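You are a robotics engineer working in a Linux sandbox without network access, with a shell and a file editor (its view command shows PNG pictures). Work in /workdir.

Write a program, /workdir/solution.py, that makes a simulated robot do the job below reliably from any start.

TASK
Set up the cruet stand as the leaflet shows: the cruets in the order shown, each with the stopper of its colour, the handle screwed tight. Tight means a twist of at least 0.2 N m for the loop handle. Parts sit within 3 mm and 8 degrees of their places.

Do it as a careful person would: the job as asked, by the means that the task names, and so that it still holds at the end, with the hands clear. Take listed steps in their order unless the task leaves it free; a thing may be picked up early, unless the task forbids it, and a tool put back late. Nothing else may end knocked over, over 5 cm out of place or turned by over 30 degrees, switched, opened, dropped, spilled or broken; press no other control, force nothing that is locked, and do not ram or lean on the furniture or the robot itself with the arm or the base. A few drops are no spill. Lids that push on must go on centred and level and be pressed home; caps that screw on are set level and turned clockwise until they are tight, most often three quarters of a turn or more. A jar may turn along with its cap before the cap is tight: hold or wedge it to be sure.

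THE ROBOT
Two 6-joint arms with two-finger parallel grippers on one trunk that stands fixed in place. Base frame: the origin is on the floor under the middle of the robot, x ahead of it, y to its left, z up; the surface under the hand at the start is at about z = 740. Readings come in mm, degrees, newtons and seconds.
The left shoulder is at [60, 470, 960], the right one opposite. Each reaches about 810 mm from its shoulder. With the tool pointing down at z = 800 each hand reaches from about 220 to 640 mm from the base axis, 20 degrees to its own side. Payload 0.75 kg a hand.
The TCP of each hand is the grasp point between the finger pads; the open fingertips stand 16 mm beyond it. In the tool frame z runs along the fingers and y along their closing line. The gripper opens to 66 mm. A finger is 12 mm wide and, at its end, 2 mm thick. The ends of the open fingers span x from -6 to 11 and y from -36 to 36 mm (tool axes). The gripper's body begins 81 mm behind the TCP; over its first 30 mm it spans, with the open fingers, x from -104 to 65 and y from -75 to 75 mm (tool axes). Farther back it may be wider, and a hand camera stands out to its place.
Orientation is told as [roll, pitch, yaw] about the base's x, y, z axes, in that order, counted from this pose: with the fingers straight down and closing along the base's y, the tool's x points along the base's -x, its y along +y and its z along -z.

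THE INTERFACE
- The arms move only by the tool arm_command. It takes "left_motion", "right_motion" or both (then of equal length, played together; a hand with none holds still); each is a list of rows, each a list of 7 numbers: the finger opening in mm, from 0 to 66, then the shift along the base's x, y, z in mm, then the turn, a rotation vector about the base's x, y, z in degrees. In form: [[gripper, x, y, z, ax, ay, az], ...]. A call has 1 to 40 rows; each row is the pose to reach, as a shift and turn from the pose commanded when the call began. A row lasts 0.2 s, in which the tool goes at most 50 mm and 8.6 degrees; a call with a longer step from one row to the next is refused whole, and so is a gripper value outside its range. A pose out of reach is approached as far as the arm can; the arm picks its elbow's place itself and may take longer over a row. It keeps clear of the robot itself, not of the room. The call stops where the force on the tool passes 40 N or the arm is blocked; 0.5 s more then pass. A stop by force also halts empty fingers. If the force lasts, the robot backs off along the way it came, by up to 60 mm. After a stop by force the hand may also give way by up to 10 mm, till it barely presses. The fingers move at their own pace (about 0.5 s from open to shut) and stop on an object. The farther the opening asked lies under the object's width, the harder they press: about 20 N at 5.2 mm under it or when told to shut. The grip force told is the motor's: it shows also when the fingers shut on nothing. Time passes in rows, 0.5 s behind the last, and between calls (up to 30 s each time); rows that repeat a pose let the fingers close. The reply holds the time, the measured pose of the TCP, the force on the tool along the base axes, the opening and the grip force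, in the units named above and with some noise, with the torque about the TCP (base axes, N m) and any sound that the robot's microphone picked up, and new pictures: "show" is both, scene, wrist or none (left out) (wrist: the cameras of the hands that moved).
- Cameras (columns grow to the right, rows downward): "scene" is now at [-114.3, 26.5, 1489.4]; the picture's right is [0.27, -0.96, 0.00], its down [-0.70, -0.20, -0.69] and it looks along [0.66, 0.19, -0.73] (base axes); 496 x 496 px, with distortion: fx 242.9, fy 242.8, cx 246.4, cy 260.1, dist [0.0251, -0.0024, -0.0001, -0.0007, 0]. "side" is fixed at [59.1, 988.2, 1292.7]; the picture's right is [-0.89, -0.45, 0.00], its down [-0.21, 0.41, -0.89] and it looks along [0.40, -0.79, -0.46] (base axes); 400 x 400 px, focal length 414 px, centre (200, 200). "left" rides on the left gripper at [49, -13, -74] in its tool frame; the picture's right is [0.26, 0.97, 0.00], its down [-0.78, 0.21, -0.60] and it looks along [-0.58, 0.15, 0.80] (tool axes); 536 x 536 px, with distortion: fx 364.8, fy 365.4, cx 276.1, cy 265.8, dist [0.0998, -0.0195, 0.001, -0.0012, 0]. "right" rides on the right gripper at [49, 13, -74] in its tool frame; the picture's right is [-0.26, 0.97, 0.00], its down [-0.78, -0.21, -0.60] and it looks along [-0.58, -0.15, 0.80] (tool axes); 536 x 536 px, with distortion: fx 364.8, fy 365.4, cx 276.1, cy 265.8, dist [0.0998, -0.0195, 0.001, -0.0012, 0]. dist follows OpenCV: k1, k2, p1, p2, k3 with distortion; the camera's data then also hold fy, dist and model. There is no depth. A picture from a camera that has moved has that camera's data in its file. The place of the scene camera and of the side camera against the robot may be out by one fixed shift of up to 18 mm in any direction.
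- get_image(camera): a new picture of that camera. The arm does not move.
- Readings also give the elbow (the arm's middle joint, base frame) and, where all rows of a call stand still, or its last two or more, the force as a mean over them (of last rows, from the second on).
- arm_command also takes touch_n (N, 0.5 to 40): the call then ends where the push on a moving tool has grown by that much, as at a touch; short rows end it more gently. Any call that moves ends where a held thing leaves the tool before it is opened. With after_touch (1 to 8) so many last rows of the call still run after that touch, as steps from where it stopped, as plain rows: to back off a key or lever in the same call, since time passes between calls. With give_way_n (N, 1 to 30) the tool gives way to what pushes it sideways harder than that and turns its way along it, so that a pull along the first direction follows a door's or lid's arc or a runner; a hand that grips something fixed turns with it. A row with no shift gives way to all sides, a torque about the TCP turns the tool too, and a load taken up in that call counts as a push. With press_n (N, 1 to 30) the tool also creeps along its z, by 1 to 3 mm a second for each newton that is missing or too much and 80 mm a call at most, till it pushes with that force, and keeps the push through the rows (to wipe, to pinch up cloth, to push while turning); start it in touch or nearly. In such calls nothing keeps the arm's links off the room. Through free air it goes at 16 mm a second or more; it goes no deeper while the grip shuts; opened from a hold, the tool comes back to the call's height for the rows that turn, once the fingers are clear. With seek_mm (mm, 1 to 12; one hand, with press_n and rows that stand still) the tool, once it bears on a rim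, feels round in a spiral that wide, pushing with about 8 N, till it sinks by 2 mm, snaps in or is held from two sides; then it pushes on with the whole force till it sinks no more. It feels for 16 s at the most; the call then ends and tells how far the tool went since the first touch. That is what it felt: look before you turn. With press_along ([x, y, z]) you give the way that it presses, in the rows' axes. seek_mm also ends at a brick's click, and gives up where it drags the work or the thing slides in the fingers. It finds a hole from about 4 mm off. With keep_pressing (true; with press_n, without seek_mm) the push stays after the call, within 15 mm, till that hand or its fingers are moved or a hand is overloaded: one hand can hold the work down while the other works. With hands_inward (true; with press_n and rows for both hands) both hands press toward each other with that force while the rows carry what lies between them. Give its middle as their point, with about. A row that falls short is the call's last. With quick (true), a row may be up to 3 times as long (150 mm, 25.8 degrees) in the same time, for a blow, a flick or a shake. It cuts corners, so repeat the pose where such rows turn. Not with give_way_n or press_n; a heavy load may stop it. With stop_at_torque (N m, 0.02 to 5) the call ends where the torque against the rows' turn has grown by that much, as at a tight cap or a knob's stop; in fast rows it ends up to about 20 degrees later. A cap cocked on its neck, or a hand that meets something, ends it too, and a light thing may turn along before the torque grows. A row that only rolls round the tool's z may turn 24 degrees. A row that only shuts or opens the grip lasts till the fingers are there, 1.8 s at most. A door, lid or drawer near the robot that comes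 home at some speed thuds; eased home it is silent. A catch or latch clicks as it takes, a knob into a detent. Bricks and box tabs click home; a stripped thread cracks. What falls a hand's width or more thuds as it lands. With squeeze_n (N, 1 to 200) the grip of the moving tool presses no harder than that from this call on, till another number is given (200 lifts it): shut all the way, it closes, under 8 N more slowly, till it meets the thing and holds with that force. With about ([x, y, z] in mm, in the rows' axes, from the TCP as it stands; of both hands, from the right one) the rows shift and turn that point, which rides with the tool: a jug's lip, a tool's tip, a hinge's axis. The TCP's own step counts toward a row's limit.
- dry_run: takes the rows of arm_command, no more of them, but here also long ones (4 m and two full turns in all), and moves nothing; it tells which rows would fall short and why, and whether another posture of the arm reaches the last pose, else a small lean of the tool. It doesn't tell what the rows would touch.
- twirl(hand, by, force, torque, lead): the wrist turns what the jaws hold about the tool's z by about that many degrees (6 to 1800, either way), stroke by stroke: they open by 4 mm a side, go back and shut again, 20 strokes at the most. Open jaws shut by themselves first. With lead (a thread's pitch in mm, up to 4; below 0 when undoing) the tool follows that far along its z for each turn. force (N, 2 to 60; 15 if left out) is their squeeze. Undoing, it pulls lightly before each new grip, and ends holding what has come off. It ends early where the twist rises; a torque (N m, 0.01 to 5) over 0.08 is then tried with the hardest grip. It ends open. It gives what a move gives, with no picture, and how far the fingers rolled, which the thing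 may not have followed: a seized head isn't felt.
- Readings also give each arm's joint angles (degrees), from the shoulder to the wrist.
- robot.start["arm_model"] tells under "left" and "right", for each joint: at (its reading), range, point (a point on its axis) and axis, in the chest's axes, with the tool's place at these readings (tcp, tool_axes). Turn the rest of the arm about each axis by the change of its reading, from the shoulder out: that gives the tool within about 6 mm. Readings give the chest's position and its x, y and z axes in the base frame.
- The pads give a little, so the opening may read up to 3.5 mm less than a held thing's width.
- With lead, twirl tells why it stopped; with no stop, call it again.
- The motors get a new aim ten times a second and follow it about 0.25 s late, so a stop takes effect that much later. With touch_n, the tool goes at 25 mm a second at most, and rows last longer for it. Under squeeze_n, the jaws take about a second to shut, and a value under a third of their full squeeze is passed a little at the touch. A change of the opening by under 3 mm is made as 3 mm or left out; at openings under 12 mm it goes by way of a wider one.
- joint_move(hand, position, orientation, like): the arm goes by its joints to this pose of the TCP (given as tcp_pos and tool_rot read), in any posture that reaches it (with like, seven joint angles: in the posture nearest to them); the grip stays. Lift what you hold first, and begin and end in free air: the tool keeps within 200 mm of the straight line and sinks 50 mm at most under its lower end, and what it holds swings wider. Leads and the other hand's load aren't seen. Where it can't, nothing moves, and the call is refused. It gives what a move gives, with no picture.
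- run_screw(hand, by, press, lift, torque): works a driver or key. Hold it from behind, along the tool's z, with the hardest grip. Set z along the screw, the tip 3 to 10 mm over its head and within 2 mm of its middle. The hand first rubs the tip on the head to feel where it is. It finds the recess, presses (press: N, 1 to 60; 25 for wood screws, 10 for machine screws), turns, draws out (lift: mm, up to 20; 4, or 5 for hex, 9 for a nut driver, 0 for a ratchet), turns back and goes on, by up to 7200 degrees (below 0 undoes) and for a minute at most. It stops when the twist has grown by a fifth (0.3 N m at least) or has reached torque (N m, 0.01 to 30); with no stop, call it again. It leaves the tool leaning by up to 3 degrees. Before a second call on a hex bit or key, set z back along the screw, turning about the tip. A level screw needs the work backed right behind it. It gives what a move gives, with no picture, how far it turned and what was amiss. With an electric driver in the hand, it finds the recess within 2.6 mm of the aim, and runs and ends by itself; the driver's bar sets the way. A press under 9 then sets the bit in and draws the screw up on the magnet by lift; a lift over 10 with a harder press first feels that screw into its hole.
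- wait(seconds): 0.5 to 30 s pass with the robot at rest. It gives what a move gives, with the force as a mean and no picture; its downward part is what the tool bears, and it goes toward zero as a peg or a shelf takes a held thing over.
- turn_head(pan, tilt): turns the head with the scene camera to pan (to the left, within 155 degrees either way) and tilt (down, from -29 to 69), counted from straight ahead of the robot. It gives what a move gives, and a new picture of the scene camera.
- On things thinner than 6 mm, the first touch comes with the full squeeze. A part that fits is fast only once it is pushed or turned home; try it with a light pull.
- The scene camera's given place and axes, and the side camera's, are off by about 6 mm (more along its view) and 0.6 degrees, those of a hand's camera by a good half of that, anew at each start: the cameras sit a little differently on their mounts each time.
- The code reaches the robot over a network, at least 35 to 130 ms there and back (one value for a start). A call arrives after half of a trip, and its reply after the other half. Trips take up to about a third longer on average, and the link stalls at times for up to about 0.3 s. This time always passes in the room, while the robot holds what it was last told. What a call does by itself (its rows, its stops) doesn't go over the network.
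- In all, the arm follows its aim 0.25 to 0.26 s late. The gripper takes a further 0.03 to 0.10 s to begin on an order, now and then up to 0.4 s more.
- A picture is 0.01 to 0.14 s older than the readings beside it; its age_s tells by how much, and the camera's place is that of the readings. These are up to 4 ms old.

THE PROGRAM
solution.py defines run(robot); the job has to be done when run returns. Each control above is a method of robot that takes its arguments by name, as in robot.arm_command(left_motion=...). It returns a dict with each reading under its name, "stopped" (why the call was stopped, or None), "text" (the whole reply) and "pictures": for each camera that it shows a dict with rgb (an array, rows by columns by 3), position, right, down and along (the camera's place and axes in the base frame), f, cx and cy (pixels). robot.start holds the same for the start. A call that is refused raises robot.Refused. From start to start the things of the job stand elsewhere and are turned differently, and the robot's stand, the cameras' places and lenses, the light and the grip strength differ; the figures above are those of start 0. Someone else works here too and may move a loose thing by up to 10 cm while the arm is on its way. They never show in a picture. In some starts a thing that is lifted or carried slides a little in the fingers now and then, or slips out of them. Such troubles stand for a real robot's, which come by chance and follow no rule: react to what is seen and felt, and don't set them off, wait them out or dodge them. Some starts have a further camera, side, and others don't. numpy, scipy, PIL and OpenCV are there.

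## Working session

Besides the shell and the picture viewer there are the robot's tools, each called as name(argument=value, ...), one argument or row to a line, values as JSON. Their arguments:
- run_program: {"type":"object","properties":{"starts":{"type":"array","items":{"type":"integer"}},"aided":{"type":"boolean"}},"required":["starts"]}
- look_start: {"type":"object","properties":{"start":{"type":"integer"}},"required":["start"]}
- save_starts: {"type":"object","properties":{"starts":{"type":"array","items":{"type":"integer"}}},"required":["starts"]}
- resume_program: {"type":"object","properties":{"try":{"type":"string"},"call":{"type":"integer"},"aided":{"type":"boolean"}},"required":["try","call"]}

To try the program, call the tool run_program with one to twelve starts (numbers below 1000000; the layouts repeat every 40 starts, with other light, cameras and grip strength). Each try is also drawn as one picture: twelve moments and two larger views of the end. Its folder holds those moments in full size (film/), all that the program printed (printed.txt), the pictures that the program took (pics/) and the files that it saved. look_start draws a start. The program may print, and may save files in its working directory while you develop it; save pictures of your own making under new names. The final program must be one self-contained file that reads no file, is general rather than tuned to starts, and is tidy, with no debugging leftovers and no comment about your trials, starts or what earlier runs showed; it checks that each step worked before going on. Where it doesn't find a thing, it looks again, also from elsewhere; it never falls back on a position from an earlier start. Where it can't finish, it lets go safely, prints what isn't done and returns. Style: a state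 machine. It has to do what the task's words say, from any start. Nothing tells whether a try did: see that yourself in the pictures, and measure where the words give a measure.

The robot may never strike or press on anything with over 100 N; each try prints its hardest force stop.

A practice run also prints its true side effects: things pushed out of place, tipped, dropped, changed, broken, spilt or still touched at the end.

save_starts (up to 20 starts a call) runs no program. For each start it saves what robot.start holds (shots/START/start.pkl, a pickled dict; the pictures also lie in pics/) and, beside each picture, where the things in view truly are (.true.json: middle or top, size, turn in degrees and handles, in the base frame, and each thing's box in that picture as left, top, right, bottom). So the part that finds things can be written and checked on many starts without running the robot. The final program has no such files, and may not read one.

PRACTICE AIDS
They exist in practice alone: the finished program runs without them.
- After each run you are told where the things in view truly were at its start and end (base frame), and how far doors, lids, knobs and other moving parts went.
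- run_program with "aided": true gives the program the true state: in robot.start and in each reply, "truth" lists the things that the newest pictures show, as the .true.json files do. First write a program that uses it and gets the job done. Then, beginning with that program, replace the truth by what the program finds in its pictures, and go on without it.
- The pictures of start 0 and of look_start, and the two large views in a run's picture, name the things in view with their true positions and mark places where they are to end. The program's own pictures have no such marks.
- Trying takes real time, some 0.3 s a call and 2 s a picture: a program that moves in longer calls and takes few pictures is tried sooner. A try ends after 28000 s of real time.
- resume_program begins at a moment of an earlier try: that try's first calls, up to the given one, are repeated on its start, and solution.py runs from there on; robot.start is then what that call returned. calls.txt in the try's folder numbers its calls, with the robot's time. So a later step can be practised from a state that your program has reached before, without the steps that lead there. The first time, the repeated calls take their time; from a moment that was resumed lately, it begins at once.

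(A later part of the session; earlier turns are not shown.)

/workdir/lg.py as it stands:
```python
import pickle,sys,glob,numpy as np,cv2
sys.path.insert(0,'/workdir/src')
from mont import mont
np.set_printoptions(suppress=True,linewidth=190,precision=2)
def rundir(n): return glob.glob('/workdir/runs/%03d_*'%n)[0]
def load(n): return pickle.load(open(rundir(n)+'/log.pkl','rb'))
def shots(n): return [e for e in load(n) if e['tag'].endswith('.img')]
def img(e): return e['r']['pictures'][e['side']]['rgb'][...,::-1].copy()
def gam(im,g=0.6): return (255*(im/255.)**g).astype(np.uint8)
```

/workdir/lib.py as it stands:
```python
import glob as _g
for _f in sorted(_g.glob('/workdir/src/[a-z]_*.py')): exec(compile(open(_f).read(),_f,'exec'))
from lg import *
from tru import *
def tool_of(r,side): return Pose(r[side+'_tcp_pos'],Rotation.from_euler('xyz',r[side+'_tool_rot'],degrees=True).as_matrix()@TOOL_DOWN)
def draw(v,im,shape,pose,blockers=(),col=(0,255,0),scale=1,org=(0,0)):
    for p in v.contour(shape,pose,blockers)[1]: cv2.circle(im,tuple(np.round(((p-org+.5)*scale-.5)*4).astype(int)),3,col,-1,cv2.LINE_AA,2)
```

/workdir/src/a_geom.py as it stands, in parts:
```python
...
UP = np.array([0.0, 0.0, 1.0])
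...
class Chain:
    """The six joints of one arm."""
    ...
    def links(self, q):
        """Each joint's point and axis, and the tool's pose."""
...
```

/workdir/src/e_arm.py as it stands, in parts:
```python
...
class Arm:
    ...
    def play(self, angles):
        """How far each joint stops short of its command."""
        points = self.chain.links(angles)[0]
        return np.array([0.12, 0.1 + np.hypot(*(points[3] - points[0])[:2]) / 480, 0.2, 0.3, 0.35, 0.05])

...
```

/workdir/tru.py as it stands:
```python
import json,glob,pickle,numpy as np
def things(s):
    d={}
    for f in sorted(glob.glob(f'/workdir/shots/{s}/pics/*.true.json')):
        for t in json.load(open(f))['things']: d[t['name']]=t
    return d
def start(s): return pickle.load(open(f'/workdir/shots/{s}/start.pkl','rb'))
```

```bash
cd /workdir; cat > t11.py <<'EOF'
from lib import *
np.set_printoptions(precision=2)
for st in(2,5,29):
  D=pickle.load(open('runs/014_start%d/play.pkl'%st,'rb'))
  for side in('left','right'):
    ch=Chain(side); print(st,side)
    for j in range(6):
      s=''
      for d in(-1,1):
        X=[];Y=[]
        for sd,dd,q,lead,dq,F in D:
            if sd!=side or dd!=d: continue
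            P,A,T=ch.links(q); g=lambda p:np.cross(p-P[j],-UP)@A[j]/100
            com=P[3]+110*T.axis
            X.append([1,g(com)+(.5*g(P[2]) if j==1 else 0)+(.4*g(P[3]) if j in(1,2) else 0)]); Y.append(lead[j])
        X=np.array(X);Y=np.array(Y); k=np.linalg.lstsq(X,Y,rcond=1e-6)[0]; s+='  d%+d mean %5.2f sd %.2f k %s res %.2f g %.1f..%.1f|'%(d,Y.mean(),Y.std(),k,np.std(Y-X@k),X[:,1].min(),X[:,1].max())
      print(' ',j,s)
EOF
python3 t11.py
```

```text
2 left
  0   d-1 mean -0.13 sd 0.19 k [-0.13  0.  ] res 0.19 g 0.0..0.0|  d+1 mean  0.20 sd 0.18 k [0.2 0. ] res 0.18 g 0.0..0.0|
  1   d-1 mean -1.87 sd 0.34 k [-0.58 -0.22] res 0.20 g 3.7..8.6|  d+1 mean  0.04 sd 0.20 k [ 0.1  -0.01] res 0.20 g 3.8..8.7|
  2   d-1 mean -0.71 sd 0.40 k [-1.65  0.21] res 0.40 g 4.1..5.0|  d+1 mean  0.17 sd 0.38 k [ 0.3  -0.03] res 0.38 g 3.8..4.9|
  3   d-1 mean -0.21 sd 0.27 k [-0.16 -0.4 ] res 0.25 g -0.2..0.8|  d+1 mean  0.15 sd 0.17 k [ 0.17 -0.37] res 0.14 g -0.3..0.7|
  4   d-1 mean -0.31 sd 0.31 k [-0.15 -0.5 ] res 0.28 g -0.1..0.9|  d+1 mean  0.22 sd 0.25 k [ 0.25 -0.3 ] res 0.23 g -0.3..0.7|
  5   d-1 mean -0.06 sd 0.37 k [-0.06 -0.  ] res 0.37 g -0.0..0.0|  d+1 mean  0.17 sd 0.24 k [0.17 0.  ] res 0.24 g -0.0..0.0|
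2 right
  0   d-1 mean -0.14 sd 0.16 k [-0.14  0.  ] res 0.16 g 0.0..0.0|  d+1 mean  0.19 sd 0.18 k [0.19 0.  ] res 0.18 g 0.0..0.0|
  1   d-1 mean -2.08 sd 0.37 k [-0.72 -0.23] res 0.18 g 3.5..8.6|  d+1 mean  0.06 sd 0.28 k [ 0.28 -0.04] res 0.27 g 3.5..8.7|
  2   d-1 mean -0.64 sd 0.40 k [ 0.7 -0.3] res 0.39 g 4.0..4.9|  d+1 mean  0.03 sd 0.44 k [ 0.72 -0.16] res 0.44 g 3.8..4.6|
  3   d-1 mean -0.11 sd 0.18 k [-0.09 -0.22] res 0.17 g -0.7..0.6|  d+1 mean  0.19 sd 0.24 k [ 0.19 -0.27] res 0.23 g -0.7..0.6|
  4   d-1 mean -0.31 sd 0.29 k [-0.28 -0.1 ] res 0.29 g -0.1..0.9|  d+1 mean  0.20 sd 0.25 k [ 0.21 -0.09] res 0.25 g -0.4..0.8|
  5   d-1 mean -0.20 sd 0.23 k [-0.2 -0. ] res 0.23 g -0.0..0.0|  d+1 mean  0.24 sd 0.34 k [ 0.24 -0.  ] res 0.34 g -0.0..0.0|
5 left
  0   d-1 mean -0.21 sd 0.15 k [-0.21  0.  ] res 0.15 g 0.0..0.0|  d+1 mean  0.17 sd 0.12 k [0.17 0.  ] res 0.12 g 0.0..0.0|
  1   d-1 mean -2.05 sd 0.38 k [-0.5  -0.26] res 0.18 g 3.7..8.7|  d+1 mean  0.01 sd 0.19 k [ 0.39 -0.06] res 0.18 g 3.7..8.7|
  2   d-1 mean -0.59 sd 0.32 k [-2.67  0.46] res 0.30 g 4.1..5.0|  d+1 mean  0.10 sd 0.24 k [-0.42  0.12] res 0.24 g 3.8..4.9|
  3   d-1 mean -0.18 sd 0.28 k [-0.14 -0.29] res 0.27 g -0.2..0.8|  d+1 mean  0.17 sd 0.18 k [ 0.19 -0.4 ] res 0.15 g -0.3..0.7|
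  4   d-1 mean -0.47 sd 0.22 k [-0.36 -0.35] res 0.20 g -0.1..0.9|  d+1 mean  0.29 sd 0.16 k [ 0.32 -0.26] res 0.14 g -0.3..0.7|
  5   d-1 mean -0.11 sd 0.32 k [-0.11  0.  ] res 0.32 g -0.0..0.0|  d+1 mean  0.20 sd 0.22 k [0.2 0. ] res 0.22 g -0.0..0.0|
5 right
  0   d-1 mean -0.17 sd 0.12 k [-0.17  0.  ] res 0.12 g 0.0..0.0|  d+1 mean  0.19 sd 0.14 k [0.19 0.  ] res 0.14 g 0.0..0.0|
  1   d-1 mean -1.93 sd 0.42 k [-0.45 -0.25] res 0.21 g 3.4..8.7|  d+1 mean  0.07 sd 0.16 k [-0.07  0.02] res 0.16 g 3.4..8.7|
  2   d-1 mean -0.54 sd 0.50 k [ 3.14 -0.82] res 0.42 g 4.0..4.9|  d+1 mean  0.05 sd 0.27 k [ 0.13 -0.02] res 0.27 g 3.8..4.6|
  3   d-1 mean -0.25 sd 0.30 k [-0.2  -0.63] res 0.22 g -0.7..0.6|  d+1 mean  0.17 sd 0.30 k [ 0.18 -0.58] res 0.23 g -0.7..0.6|
  4   d-1 mean -0.36 sd 0.27 k [-0.48  0.41] res 0.24 g -0.1..0.9|  d+1 mean  0.31 sd 0.21 k [ 0.33 -0.18] res 0.20 g -0.4..0.8|
  5   d-1 mean -0.06 sd 0.33 k [-0.06 -0.  ] res 0.33 g -0.0..0.0|  d+1 mean  0.22 sd 0.37 k [ 0.22 -0.  ] res 0.37 g -0.0..0.0|
29 left
  0   d-1 mean -0.20 sd 0.18 k [-0.2  0. ] res 0.18 g 0.0..0.0|  d+1 mean  0.14 sd 0.20 k [0.14 0.  ] res 0.20 g 0.0..0.0|
  1   d-1 mean -1.88 sd 0.42 k [-0.2  -0.29] res 0.23 g 3.7..8.7|  d+1 mean  0.14 sd 0.23 k [0.09 0.01] res 0.23 g 3.8..8.7|
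  2   d-1 mean -0.74 sd 0.39 k [-2.78  0.45] res 0.37 g 4.1..5.0|  d+1 mean -0.03 sd 0.39 k [-0.51  0.11] res 0.38 g 3.8..4.9|
  3   d-1 mean -0.23 sd 0.31 k [-0.16 -0.53] res 0.29 g -0.2..0.7|  d+1 mean  0.21 sd 0.17 k [ 0.23 -0.31] res 0.15 g -0.3..0.7|
  4   d-1 mean -0.42 sd 0.26 k [-0.29 -0.4 ] res 0.24 g -0.1..0.9|  d+1 mean  0.31 sd 0.28 k [ 0.32 -0.14] res 0.28 g -0.3..0.8|
  5   d-1 mean -0.19 sd 0.38 k [-0.19 -0.  ] res 0.38 g -0.0..0.0|  d+1 mean  0.14 sd 0.31 k [0.14 0.  ] res 0.31 g -0.0..0.0|
29 right
  0   d-1 mean -0.14 sd 0.17 k [-0.14  0.  ] res 0.17 g 0.0..0.0|  d+1 mean  0.17 sd 0.23 k [0.17 0.  ] res 0.23 g 0.0..0.0|
  1   d-1 mean -1.88 sd 0.52 k [ 0.06 -0.33] res 0.23 g 3.4..8.7|  d+1 mean  0.14 sd 0.25 k [ 0.33 -0.03] res 0.24 g 3.5..8.7|
  2   d-1 mean -0.74 sd 0.49 k [ 1.88 -0.58] res 0.45 g 4.0..4.9|  d+1 mean  0.05 sd 0.37 k [ 0.17 -0.03] res 0.37 g 3.8..4.6|
  3   d-1 mean -0.32 sd 0.33 k [-0.28 -0.48] res 0.29 g -0.7..0.6|  d+1 mean  0.23 sd 0.30 k [ 0.23 -0.51] res 0.25 g -0.7..0.6|
  4   d-1 mean -0.41 sd 0.28 k [-0.35 -0.19] res 0.27 g -0.1..0.9|  d+1 mean  0.32 sd 0.29 k [ 0.35 -0.25] res 0.28 g -0.4..0.8|
  5   d-1 mean  0.03 sd 0.38 k [ 0.03 -0.  ] res 0.38 g -0.0..0.0|  d+1 mean  0.14 sd 0.26 k [0.14 0.  ] res 0.26 g -0.0..0.0|
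```

```bash
cd /workdir && ls && cat build.sh && wc -l src/* && cat src/a_geom.py src/b_solids.py
```

```text
base0.py
build.sh
bundle.py
cam0.py
exp1.py
exp2.py
exp_base.py
exp_motion.py
kin0.py
lg.py
lib.py
mock.py
mont.py
ortho.py
pics
plot.py
runs
shapefit.py
shapes0.py
shapes1.py
shots
solution.py
src
start0
t1.py
t10.py
t11.py
t2.py
t3.py
t4.py
t5.py
t6.py
t7.py
t8.py
t9.py
tru.py
v
view0.py
vw.py
#!/bin/bash
# build.sh [extra files...] : concatenates src/*.py (+ extras) into solution.py
cd /workdir; cat src/[a-z]_*.py "$@" > solution.py
  155 src/a_geom.py
  128 src/b_solids.py
   65 src/c_parts.py
  163 src/d_view.py
  136 src/e_arm.py
   95 src/f_world.py
  742 total
import itertools

import cv2
import numpy as np
from scipy import ndimage
from scipy.optimize import least_squares
from scipy.spatial import ConvexHull
from scipy.spatial.transform import Rotation

# ---------------------------------------------------------------- geometry

UP = np.array([0.0, 0.0, 1.0])
TOOL_DOWN = np.diag([-1.0, 1.0, -1.0])


def unit(v):
    v = np.asarray(v, float)
    return v / np.maximum(np.linalg.norm(v, axis=-1, keepdims=True), 1e-12)


def norm(v):
    return float(np.linalg.norm(v))


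def wrap(angle, period=360.0):
    return (angle + period / 2) % period - period / 2


def rot(vector):
    """Rotation matrix of a rotation vector in degrees."""
    return cv2.Rodrigues(np.radians(np.asarray(vector, float)))[0]


def rotvec(matrix):
    return Rotation.from_matrix(matrix).as_rotvec(degrees=True)


def rot_axis(index, angle):
    c, s = np.cos(np.radians(angle)), np.sin(np.radians(angle))
    i, j = (index + 1) % 3, (index + 2) % 3
    matrix = np.eye(3)
    matrix[i, i], matrix[i, j], matrix[j, i], matrix[j, j] = c, -s, s, c
    return matrix


def swing(a, b):
    """The least rotation that takes direction a to direction b."""
    axis = np.cross(unit(a), unit(b))
    return rot(unit(axis) * np.degrees(np.arctan2(norm(axis), unit(a) @ unit(b))))


def angle_between(a, b):
    return float(np.degrees(np.arccos(np.clip(unit(a) @ unit(b), -1, 1))))


def heading(v):
    return float(np.degrees(np.arctan2(v[1], v[0])))


def direction(angle):
    return rot_axis(2, angle)[:, 0]


class Pose:
    """A rigid placement: rotation R and position p."""

    def __init__(self, p=(0, 0, 0), R=None):
        self.p = np.array(p, float)
        self.R = np.eye(3) if R is None else np.array(R, float)

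    def __matmul__(self, other):
        return Pose(self.p + self.R @ other.p, self.R @ other.R)

    def __call__(self, points):
        return np.asarray(points, float) @ self.R.T + self.p

    @property
    def axis(self):
        return self.R[:, 2]

    def inverse(self):
        return Pose(-self.R.T @ self.p, self.R.T)

    def shifted(self, shift):
        return Pose(self.p + shift, self.R)

    def raised(self, height):
        return self.shifted(UP * height)

    def turned(self, turn, about=None):
        about = self.p if about is None else about
        return Pose(about + turn @ (self.p - about), turn @ self.R)

    def toward(self, other, share):
        return Pose(self.p + share * (other.p - self.p), rot(share * rotvec(other.R @ self.R.T)) @ self.R)


def tool_axes(yaw, tilt=0.0):
    """Fingers down, closing line level, leaning by tilt so that they point along the heading yaw."""
    return rot_axis(2, yaw) @ rot_axis(1, -tilt) @ TOOL_DOWN


# ---------------------------------------------------------------- kinematics

UPPER_ARM = np.array([60.0, 0.0, 300.0])
FOREARM, HAND = 300.0, 199.7
FLANGE_TO_TOOL = np.array([[0.0, 0, 1], [0, 1, 0], [-1, 0, 0]])
JOINT_LOW = np.array([-175.0, -104, 2, -175, -105, -175])
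JOINT_HIGH = np.array([175.0, 70, 178, 175, 126, 175])


class Chain:
    """The six joints of one arm."""

    def __init__(self, side):
        self.sign = -1.0 if side == "left" else 1.0
        self.shoulder = np.array([60.0, -470.0 * self.sign, 960.0])

    def links(self, q):
        """Each joint's point and axis, and the tool's pose."""
        R1 = rot_axis(2, self.sign * q[0])
        R2 = R1 @ rot_axis(1, q[1])
        R3 = R2 @ rot_axis(1, q[2] - 90)
        R5 = R3 @ rot_axis(0, self.sign * q[3]) @ rot_axis(1, q[4])
        R6 = R5 @ rot_axis(0, self.sign * q[5])
        elbow = self.shoulder + R2 @ UPPER_ARM
        wrist = elbow + R3[:, 0] * FOREARM
        points = np.array([self.shoulder, self.shoulder, elbow, wrist, wrist, wrist])
        axes = np.array([self.sign * UP, R1[:, 1], R1[:, 1], self.sign * R3[:, 0], R5[:, 1], self.sign * R5[:, 0]])
        return points, axes, Pose(wrist + R6[:, 0] * HAND, R6 @ FLANGE_TO_TOOL)

    def forward(self, q):
        return self.links(q)[2]

    def inverse(self, pose, near=None):
        """Joint angles for a tool pose (wrist bent forward, or as in near); None out of reach."""
        d = pose.p - HAND * pose.axis - self.shoulder
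        radius, span, upper = np.hypot(d[0], d[1]), norm(d), norm(UPPER_ARM)
        if not 60 < span < upper + FOREARM - 0.05:
            return None
        lift = np.arccos((upper ** 2 + span ** 2 - FOREARM ** 2) / (2 * upper * span))
        bend = np.arccos((upper ** 2 + FOREARM ** 2 - span ** 2) / (2 * upper * FOREARM))
        offset = np.degrees(np.arctan2(UPPER_ARM[0], UPPER_ARM[2]))
        q = np.zeros(6)
        q[0] = self.sign * heading(d)
        q[1] = 90 - np.degrees(np.arctan2(d[2], radius) + lift) - offset
        q[2] = 180 - np.degrees(bend) + offset
        M = (rot_axis(2, self.sign * q[0]) @ rot_axis(1, q[1] + q[2] - 90)).T @ pose.R @ FLANGE_TO_TOOL.T
        q[3] = self.sign * np.degrees(np.arctan2(M[1, 0], -M[2, 0]))
        q[4] = np.degrees(np.arccos(np.clip(M[0, 0], -1, 1)))
        q[5] = self.sign * np.degrees(np.arctan2(M[0, 1], M[0, 2]))
        if near is None:
            return q
        options = [q, q * [1, 1, 1, 1, -1, 1] + [0, 0, 0, 180, 0, 180]]
        return min((near + wrap(o - near) for o in options), key=lambda o: norm(o - near))


# ---------------------------------------------------------------- solids and their edges

class Lathe:
    """A solid of revolution. The profile (radius, height) runs anticlockwise; creases are its drawn corners."""

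    CELL = 0.25

    def __init__(self, profile, creases=(), place=None, spacing=2.5):
        self.profile = np.array(profile, float)
        self.place = place or Pose()
        r, z = self.profile.T
        self.low, self.size = z.min(), np.array([r.max(), np.ptp(z)])
        self.centre = self.place([0, 0, self.low + self.size[1] / 2])
        self.reach = float(np.hypot(self.size[0], self.size[1] / 2))
        self.section = np.zeros((self.size[::-1] / self.CELL + 4).astype(int), np.uint8)
        outline = (self.profile - [0, self.low]) / self.CELL + [0, 1]
        cv2.fillPoly(self.section, [np.round(outline * 16).astype(np.int32)], 1, shift=4)
        self.section = cv2.erode(self.section, np.ones((3, 3), np.uint8)).astype(bool)
        step = np.roll(self.profile, -1, 0) - self.profile
        corners = [(k, a) for k in range(len(r)) if r[k] > 0
                   for a in np.linspace(0, 2 * np.pi, int(2 * np.pi * r[k] / spacing) + 4, endpoint=False)]
        counts = np.maximum(np.round(np.linalg.norm(step, axis=1) / spacing), 1).astype(int)
        sides = [(k, (i + 0.5) / n, s) for k, n in enumerate(counts) if r[k] + np.roll(r, -1)[k] > 0
                 for i in range(n) for s in (-1, 1)]
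        self.corner, self.corner_angle = np.array([c[0] for c in corners]), np.array([c[1] for c in corners])
        self.side, self.side_share, self.side_sign = (np.array(column) for column in zip(*sides))
        self.crease = np.isin(self.corner, list(creases))

    def edges(self, eye):
        """Points, tangents and outward normals of the edges; which are outline, and which are drawn at all."""
        eye = self.place.inverse()(eye)
        distance, bearing = max(np.hypot(eye[0], eye[1]), 1e-6), np.arctan2(eye[1], eye[0])
        step = np.roll(self.profile, -1, 0) - self.profile
        normal = unit(step[:, ::-1] * [1, -1])

        def spun(rz, angle):
            return np.c_[rz[:, 0] * np.cos(angle), rz[:, 0] * np.sin(angle), rz[:, 1]]

        k, angle = self.corner, self.corner_angle
        points = spun(self.profile[k], angle)
        before, after = spun(normal[k - 1], angle), spun(normal[k], angle)
        front_before, front_after = ((before * (eye - points)).sum(1) > 0), ((after * (eye - points)).sum(1) > 0)
        convex = (normal[k - 1] * step[k]).sum(1) < 0
        outline = (front_before != front_after) & convex
        drawn = outline | (self.crease & front_before & front_after)
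        rims = points, np.c_[-np.sin(angle), np.cos(angle), 0 * angle], unit(before + after), outline, drawn

        k = self.side
        rz = self.profile[k] + step[k] * self.side_share[:, None]
        slope = normal[k, 1] / np.where(abs(normal[k, 0]) < 1e-9, 1e-9, normal[k, 0])
        cosine = (rz[:, 0] - slope * (eye[2] - rz[:, 1])) / distance
        angle = bearing + self.side_sign * np.arccos(np.clip(cosine, -1, 1))
        drawn = (abs(cosine) < 1) & (normal[k, 0] > 0)
        limbs = spun(rz, angle), spun(unit(step[k]), angle), spun(normal[k], angle), drawn, drawn

        points, tangents, normals, outline, drawn = (np.concatenate(pair) for pair in zip(rims, limbs))
        return self.place(points), tangents @ self.place.R.T, normals @ self.place.R.T, outline, drawn

    def hides(self, eye, points):
        hidden = np.zeros(len(points), bool)
        length = np.linalg.norm(points - eye, axis=1)
        rays = (points - eye) / length[:, None]
        middle = rays @ (self.centre - eye)
        half = np.sqrt(np.maximum(self.reach ** 2 - norm(self.centre - eye) ** 2 + middle ** 2, 0))
        first, last = middle - half, np.minimum(middle + half, length - 0.3)
        near = (half > 0) & (last > first)
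        if near.any():
            depth = first[near, None] + (last - first)[near, None] * np.linspace(0, 1, 32)
            local = self.place.inverse()(eye) + (rays[near] @ self.place.R)[:, None] * depth[..., None]
            rows = np.clip((local[..., 2] - self.low) / self.CELL + 1.5, 0, self.section.shape[0] - 1).astype(int)
            columns = np.minimum(np.hypot(local[..., 0], local[..., 1]) / self.CELL + 0.5, self.section.shape[1] - 1)
            hidden[near] = self.section[rows, columns.astype(int)].any(1)
        return hidden


class Wire:
    """Straight edges, each from one point to another."""

    def __init__(self, segments, spacing=1.5):
        self.segments = np.array(segments, float)
        counts = np.linalg.norm(self.segments[:, 1] - self.segments[:, 0], axis=1) // spacing + 1
        self.index = np.repeat(np.arange(len(counts)), counts.astype(int))
        self.share = np.concatenate([(np.arange(n) + 0.5) / n for n in counts])[:, None]

    def edges(self, eye):
        a, b = self.segments[self.index, 0], self.segments[self.index, 1]
        drawn = np.ones(len(a), bool)
        return a + self.share * (b - a), unit(b - a), np.zeros_like(a), ~drawn, drawn

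    def hides(self, eye, points):
        return np.zeros(len(points), bool)


class Convex(Wire):
    """The convex hull of some corners, with the given straight edges."""

    def __init__(self, corners, segments=None, spacing=1.5):
        super().__init__([corners[:2]] if segments is None else segments, spacing)
        self.planes = ConvexHull(corners).equations

    def hides(self, eye, points):
        start = self.planes[:, :3] @ eye + self.planes[:, 3] + 0.15
        rate = (points - eye) @ self.planes[:, :3].T
        cross = -start / np.where(abs(rate) < 1e-9, 1e-9, rate)
        return np.where(rate < 0, cross, 0).max(1) < np.where(rate >= 0, cross, 1).min(1)


class Shape:
    """A rigid thing made of solids. A round one looks the same however it is turned about its z."""

    def __init__(self, solids, middle, is_round=False):
        self.solids, self.middle, self.is_round = solids, np.array([0.0, 0.0, middle]), is_round

    def edges(self, eye):
        return [np.concatenate(column) for column in zip(*(solid.edges(eye) for solid in self.solids))]

    def hides(self, eye, points):
        return np.any([solid.hides(eye, points) for solid in self.solids], axis=0)


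def square(side, height):
    return np.array([[x * side / 2, y * side / 2, height] for x, y in ((1, 1), (-1, 1), (-1, -1), (1, -1))])


def loop_of(corners):
    return list(zip(corners, np.roll(corners, -1, 0)))
```

```bash
cd /workdir && cat src/c_parts.py src/d_view.py
```

```text
# ---------------------------------------------------------------- the parts and the fingers (mm)

TABLE = 740.0
DISC_TOP, FRAME_SEAT, POST_TOP, STUD_TOP = 15.0, 41.5, 62.3, 77.0
RING_OFFSET, RING_HEIGHT, HUB_HEIGHT = 33.0, 8.2, 22.0
CRUET_HEIGHT, PEG_LENGTH = 90.0, 13.7
LOOP_CENTRE, LOOP_RADIUS, LOOP_TUBE = 77.0, 19.3, 3.9
RINGS = [np.array([x * RING_OFFSET, y * RING_OFFSET, 0]) for x, y in ((1, 1), (1, -1), (-1, -1), (-1, 1))]  # clockwise


def make_stand():
    low, high = square(9.5, FRAME_SEAT), square(9.5, POST_TOP)
    return Shape([
        Lathe([(0, 0), (72.3, 0), (73.4, 12.6), (72.2, DISC_TOP), (0, DISC_TOP)], [2, 3], spacing=4),
        Lathe([(0, DISC_TOP), (13, DISC_TOP), (8, 20.8), (8, 38.4), (11.1, 39.4), (11.1, FRAME_SEAT), (0, FRAME_SEAT)],
              [1, 5], spacing=2),
        Convex(np.r_[low, high], loop_of(low) + loop_of(high) + list(zip(low, high))),
        Lathe([(0, POST_TOP), (2.6, POST_TOP), (2.6, 76.4), (2, STUD_TOP), (0, STUD_TOP)], spacing=1.5)], 40)


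def make_frame():
    ring = [(19.8, 0), (23.5, 0), (23.5, RING_HEIGHT), (21, RING_HEIGHT), (19.8, 6.7)]
    hub = [(0, 0), (11.6, 0), (11.6, 21.4), (11, HUB_HEIGHT), (0, HUB_HEIGHT)]
    return Shape([Lathe(ring, [2, 3], Pose(centre), spacing=3) for centre in RINGS]
                 + [Lathe(hub, [3], spacing=2), Wire(loop_of(square(10.1, HUB_HEIGHT + 0.01)))], 10)


def make_cruet():
    return Shape([Lathe([(0, 0), (16.8, 0), (18.6, 2.7), (18.6, 51.7), (16.6, 60.4), (9.9, 69.3), (9.8, 73.5),
                         (9.8, 84.9), (11.2, 88), (11.2, CRUET_HEIGHT), (7.1, CRUET_HEIGHT), (6, 88.8), (6, 70),
                         (0, 70)], [9, 11], spacing=2)], 50, is_round=True)


def make_stopper():
    return Shape([Lathe([(0, 0), (4.5, 0), (5.3, 1.3), (5.3, PEG_LENGTH), (8.7, PEG_LENGTH), (8.7, 15.7), (5.4, 16.6),
                         (10.2, 20.8), (10.2, 31), (4, 38), (2.9, 39.5), (0, 39.5)], [9, 10], spacing=1.2)],
                 20, is_round=True)


def make_handle():
    angles = np.arange(16) * np.pi / 8
    stem = [(3, 0), (13.9, 0), (13.9, 3.1), (7.3, 8.1), (5, 45.1), (7.9, 52.2), (4.2, 59.6), (0, 59.6), (0, 12), (3, 12)]
    tube = np.c_[LOOP_RADIUS + LOOP_TUBE * np.cos(angles), LOOP_TUBE * np.sin(angles)]
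    return Shape([Lathe(stem, [0, 1, 2, 3], spacing=2),
                  Lathe(tube, place=Pose([0, 0, LOOP_CENTRE], rot_axis(0, 90)), spacing=2)], 50)


SHAPES = {"stand": make_stand(), "frame": make_frame(), "cruet": make_cruet(), "stopper": make_stopper(),
          "handle": make_handle()}

FINGER_TIP = np.array([[8.8, -0.15, 16], [-1.2, -0.15, 16], [8.8, 1.35, 16], [-1.2, 1.35, 16]])
FINGER_BACK = np.array([[24, 5.35, -45], [-22.1, 5.35, -45], [21.3, 27.15, -45], [-22.1, 27.15, -45]])


def make_fingers(opening, swell=0.0):
    """The two wedges in the tool's frame, grown by swell on every side."""
    grow = swell * np.array([[1, -1, 1], [-1, -1, 1], [1, 1, 1], [-1, 1, 1]])
    wedges = []
    for side in (1, -1):
        tip, back = ((corners + grow + [0, opening / 2, 0]) * [1, side, 1] for corners in (FINGER_TIP, FINGER_BACK))
        drawn = [(tip[0], tip[1]), (tip[1], back[1]), (tip[2], tip[2] + 0.6 * (back[2] - tip[2]))]
        wedges.append(Convex(np.r_[tip, tip + 1.5 * (back - tip)], drawn))
    return Shape(wedges, 0)


# ---------------------------------------------------------------- pictures, and fitting shapes to them

def spread(shift, turn):
    """A covariance of a pose from its standard deviations in mm and degrees."""
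    return np.diag(np.r_[np.ones(3) * shift, np.ones(3) * turn] ** 2)


def pose_change(old, new, shape):
    return np.r_[new(shape.middle) - old(shape.middle), rotvec(new.R @ old.R.T)]


def changed_pose(pose, change, shape):
    return pose.turned(rot(change[3:]), pose(shape.middle)).shifted(change[:3])


class Sighting:
    """A shape fitted to a picture: its pose, what the edges alone say of it, and how well they bear it out."""

    def __init__(self, pose, information=np.zeros((6, 6)), pull=np.zeros(6), match=0.0, share=0.0):
        self.pose, self.information, self.pull, self.match, self.share = pose, information, pull, match, share


class View:
    """One picture with its camera. Blockers are the (shape, pose) pairs that may hide what is looked for."""

    def __init__(self, picture, pose=None):
        u, _, vt = np.linalg.svd(np.array([picture["right"], picture["down"], picture["along"]], float).T)
        self.pose = pose or Pose(picture["position"], u @ vt)
        self.focal = np.array([picture["f"], picture.get("fy", picture["f"])])
        self.centre = np.array([picture["cx"], picture["cy"]])
        self.dist = np.array(picture.get("dist", np.zeros(5)), float)
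        self.rgb = picture["rgb"]
        self.size = self.rgb.shape[0]
        self.smooth = cv2.GaussianBlur(self.rgb.astype(np.float32), (0, 0), 0.7)
        soft = cv2.GaussianBlur(self.smooth, (0, 0), 0.8)
        gx, gy = cv2.Sobel(soft, -1, 1, 0) / 8, cv2.Sobel(soft, -1, 0, 1) / 8
        xx, xy, yy = (gx * gx).mean(2), (gx * gy).mean(2), (gy * gy).mean(2)
        self.grain = 3 * np.sqrt(np.percentile(xx + yy, 25)) + 0.3
        self.edge_maps = np.zeros((8, self.size, self.size), np.float32)
        for k in range(8):
            c, s = np.cos(k * np.pi / 8), np.sin(k * np.pi / 8)
            across = np.maximum(c * c * xx + 2 * c * s * xy + s * s * yy, 0)
            contrast = np.sqrt(across) - np.sqrt(np.maximum(xx + yy - across, 0))
            self.edge_maps[k] = cv2.GaussianBlur(contrast / (np.sqrt(xx + yy) + self.grain), (0, 0), 1.0)

    def project(self, points):
        local = (np.asarray(points, float) - self.pose.p) @ self.pose.R
        depth = np.maximum(local[..., 2], 1e-3)
        x, y = np.clip(local[..., 0] / depth, -1.6, 1.6), np.clip(local[..., 1] / depth, -1.6, 1.6)
        k1, k2, p1, p2, _ = self.dist
        r2 = x * x + y * y
        gain = 1 + k1 * r2 + k2 * r2 * r2
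        return np.stack([x * gain + 2 * p1 * x * y + p2 * (r2 + 2 * x * x),
                         y * gain + p1 * (r2 + 2 * y * y) + 2 * p2 * x * y], -1) * self.focal + self.centre

    def rays(self, pixels):
        matrix = np.array([[self.focal[0], 0, self.centre[0]], [0, self.focal[1], self.centre[1]], [0, 0, 1]])
        xy = cv2.undistortPoints(np.array(pixels, float).reshape(-1, 1, 2), matrix, self.dist)[:, 0]
        return unit(np.c_[xy, np.ones(len(xy))] @ self.pose.R.T)

    def on_level(self, pixels, height):
        rays = self.rays(pixels)
        return self.pose.p + rays * (height - self.pose.p[2]) / np.minimum(rays[:, 2:], -1e-3)

    def inside(self, pixels, border=4):
        return ((pixels >= border) & (pixels <= self.size - 1 - border)).all(-1)

    def sample(self, image, pixels):
        return cv2.remap(image, pixels.astype(np.float32), None, cv2.INTER_LINEAR, borderMode=cv2.BORDER_REPLICATE)

    def clear(self, points, blockers):
        """Which points the camera sees."""
        seen = self.inside(self.project(points))
        for shape, pose in blockers:
            if seen.any():
                back = pose.inverse()
                seen[seen] = ~shape.hides(back(self.pose.p), back(points[seen]))
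        return seen

    def contour(self, shape, pose, blockers):
        """The edge points that show, their pixels and normals in the picture, and their share of all edges."""
        eye = pose.inverse()(self.pose.p)
        points, tangents, _, _, drawn = shape.edges(eye)
        drawn[drawn] = ~shape.hides(eye, points[drawn])
        points, tangents = pose(points[drawn]), tangents[drawn] @ pose.R.T
        seen = self.clear(points, blockers)
        pixels = self.project(points[seen])
        along = self.project(points[seen] + 0.1 * tangents[seen]) - pixels
        return points[seen], pixels, unit(along[:, ::-1] * [1, -1]), seen.sum() / max(len(seen), 1)

    def scores(self, pixels, normals):
        """How clearly an edge with that normal runs through each pixel, from -1 to 1."""
        bins = np.round(np.arctan2(normals[..., 1], normals[..., 0]) / np.pi * 8).astype(int) % 8
        cells = np.clip(np.round(pixels).astype(int), 0, self.size - 1)
        return self.edge_maps[bins, cells[..., 1], cells[..., 0]]

    def slide(self, shape, pose, reach, blockers):
        """The pose moved across the picture, by up to reach mm, to where the most edges agree."""
        points, pixels, normals, _ = self.contour(shape, pose, blockers)
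        if len(points) < 10:
            return pose
        middle = points.mean(0)
        radius = int(np.clip(reach * self.focal[0] / norm(middle - self.pose.p), 2, 80))
        maps = np.pad(self.edge_maps, ((0, 0), (radius, radius), (radius, radius)))
        bins = np.round(np.arctan2(normals[:, 1], normals[:, 0]) / np.pi * 8).astype(int) % 8
        steps = np.arange(-radius, radius + 1)
        total = -0.04 * len(points) * (steps[:, None] ** 2 + steps ** 2) / radius ** 2
        for (x, y), k in zip(np.round(pixels).astype(int), bins):
            total += maps[k, y:y + len(steps), x:x + len(steps)]
        y, x = np.unravel_index(total.argmax(), total.shape)
        pixel = self.project(middle)
        return pose.turned(swing(*self.rays([pixel, pixel + [steps[x], steps[y]]])), self.pose.p)

    def crossings(self, pixels, normals, length):
        """Where edges cross each normal within length pixels, and a weight for each."""
        steps = np.arange(-length - 1.5, length + 1.6, 0.5)
        line = pixels[:, None] + steps[None, :, None] * normals[:, None]
        beside = (normals[:, ::-1] * [1, -1])[:, None]
        profile = np.mean([self.sample(self.smooth, line + a * beside) for a in (-1.2, 0, 1.2)], axis=0)
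        slope = np.sqrt(((profile[:, 2:] - profile[:, :-2]) ** 2).mean(2))
        slope = ndimage.convolve1d(slope, [0.25, 0.5, 0.25], axis=1)
        a, b, c = slope[:, :-2], slope[:, 1:-1], slope[:, 2:]
        places = steps[2:-2] + 0.25 * np.clip((a - c) / np.minimum(a - 2 * b + c, -1e-6), -1, 1)
        strength = b * b / (b * b + self.grain ** 2) * np.sqrt(b / (b.max(1, keepdims=True) + 1e-6))
        return places, strength * ((b > a) & (b >= c))

    def fit(self, shape, expected, covariance, blockers, pose=None, lengths=(7, 4, 2.5)):
        """Refines a pose on the picture's edges, held to the expected pose as firmly as the covariance says."""
        pose, prior = pose or expected, np.linalg.inv(covariance)
        for length in lengths:
            points, pixels, normals, _ = self.contour(shape, pose, blockers)
            if len(points) < 10:
                return Sighting(expected)
            places, strength = self.crossings(pixels, normals, length)
            rates = np.stack([((self.project(points + 0.1 * e) - pixels) * normals).sum(1) * 10 for e in np.eye(3)], 1)
            rates = np.c_[rates, np.radians(np.cross(points - pose(shape.middle), rates))]
            worth = min(1.0, 180 / norm(points.mean(0) - self.pose.p)) / 3
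            so_far, change = pose_change(expected, pose, shape), np.zeros(6)
            for width in np.geomspace(length / 2, max(length / 6, 0.6), 8):
                votes = strength * np.exp(-0.5 * ((places - (rates @ change)[:, None]) / width) ** 2)
                weighted = rates.T * worth * votes.sum(1) / (votes.sum(1) + 0.15)
                information, pull = weighted @ rates, weighted @ ((votes * places).sum(1) / (votes.sum(1) + 1e-9))
                change = np.linalg.solve(information + prior, pull - prior @ so_far)
            pose = changed_pose(pose, change, shape)
        points, pixels, normals, share = self.contour(shape, pose, blockers)
        match = float(self.scores(pixels, normals).sum() / (len(points) + 5))
        return Sighting(pose, information, pull - information @ change, match, share)


def find_mount(picture, tool, opening):
    """The hand camera's pose in the tool's frame, from where the open fingers show, and how well they match."""
    view, fingers = View(picture), make_fingers(opening)
    view.pose = tool.inverse() @ view.pose
    points, _, normals, _ = view.contour(fingers, Pose(), [])
    near_tip = points[:, 2] > -15
    steps = np.arange(-13, 13.1, 1.3)
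    shifts = np.array(list(itertools.product(steps, repeat=3)))
    scores = view.scores(view.project(points[near_tip] + shifts[:, None]), normals[near_tip][None]).mean(1)
    best = Pose(shifts[np.argmax(scores - 0.0003 * (shifts ** 2).sum(1))])
    sighting = view.fit(fingers, Pose(), spread(3.5, 0.3), [], best, lengths=(10, 6, 4, 3))
    return sighting.pose.inverse() @ view.pose, sighting.match
```

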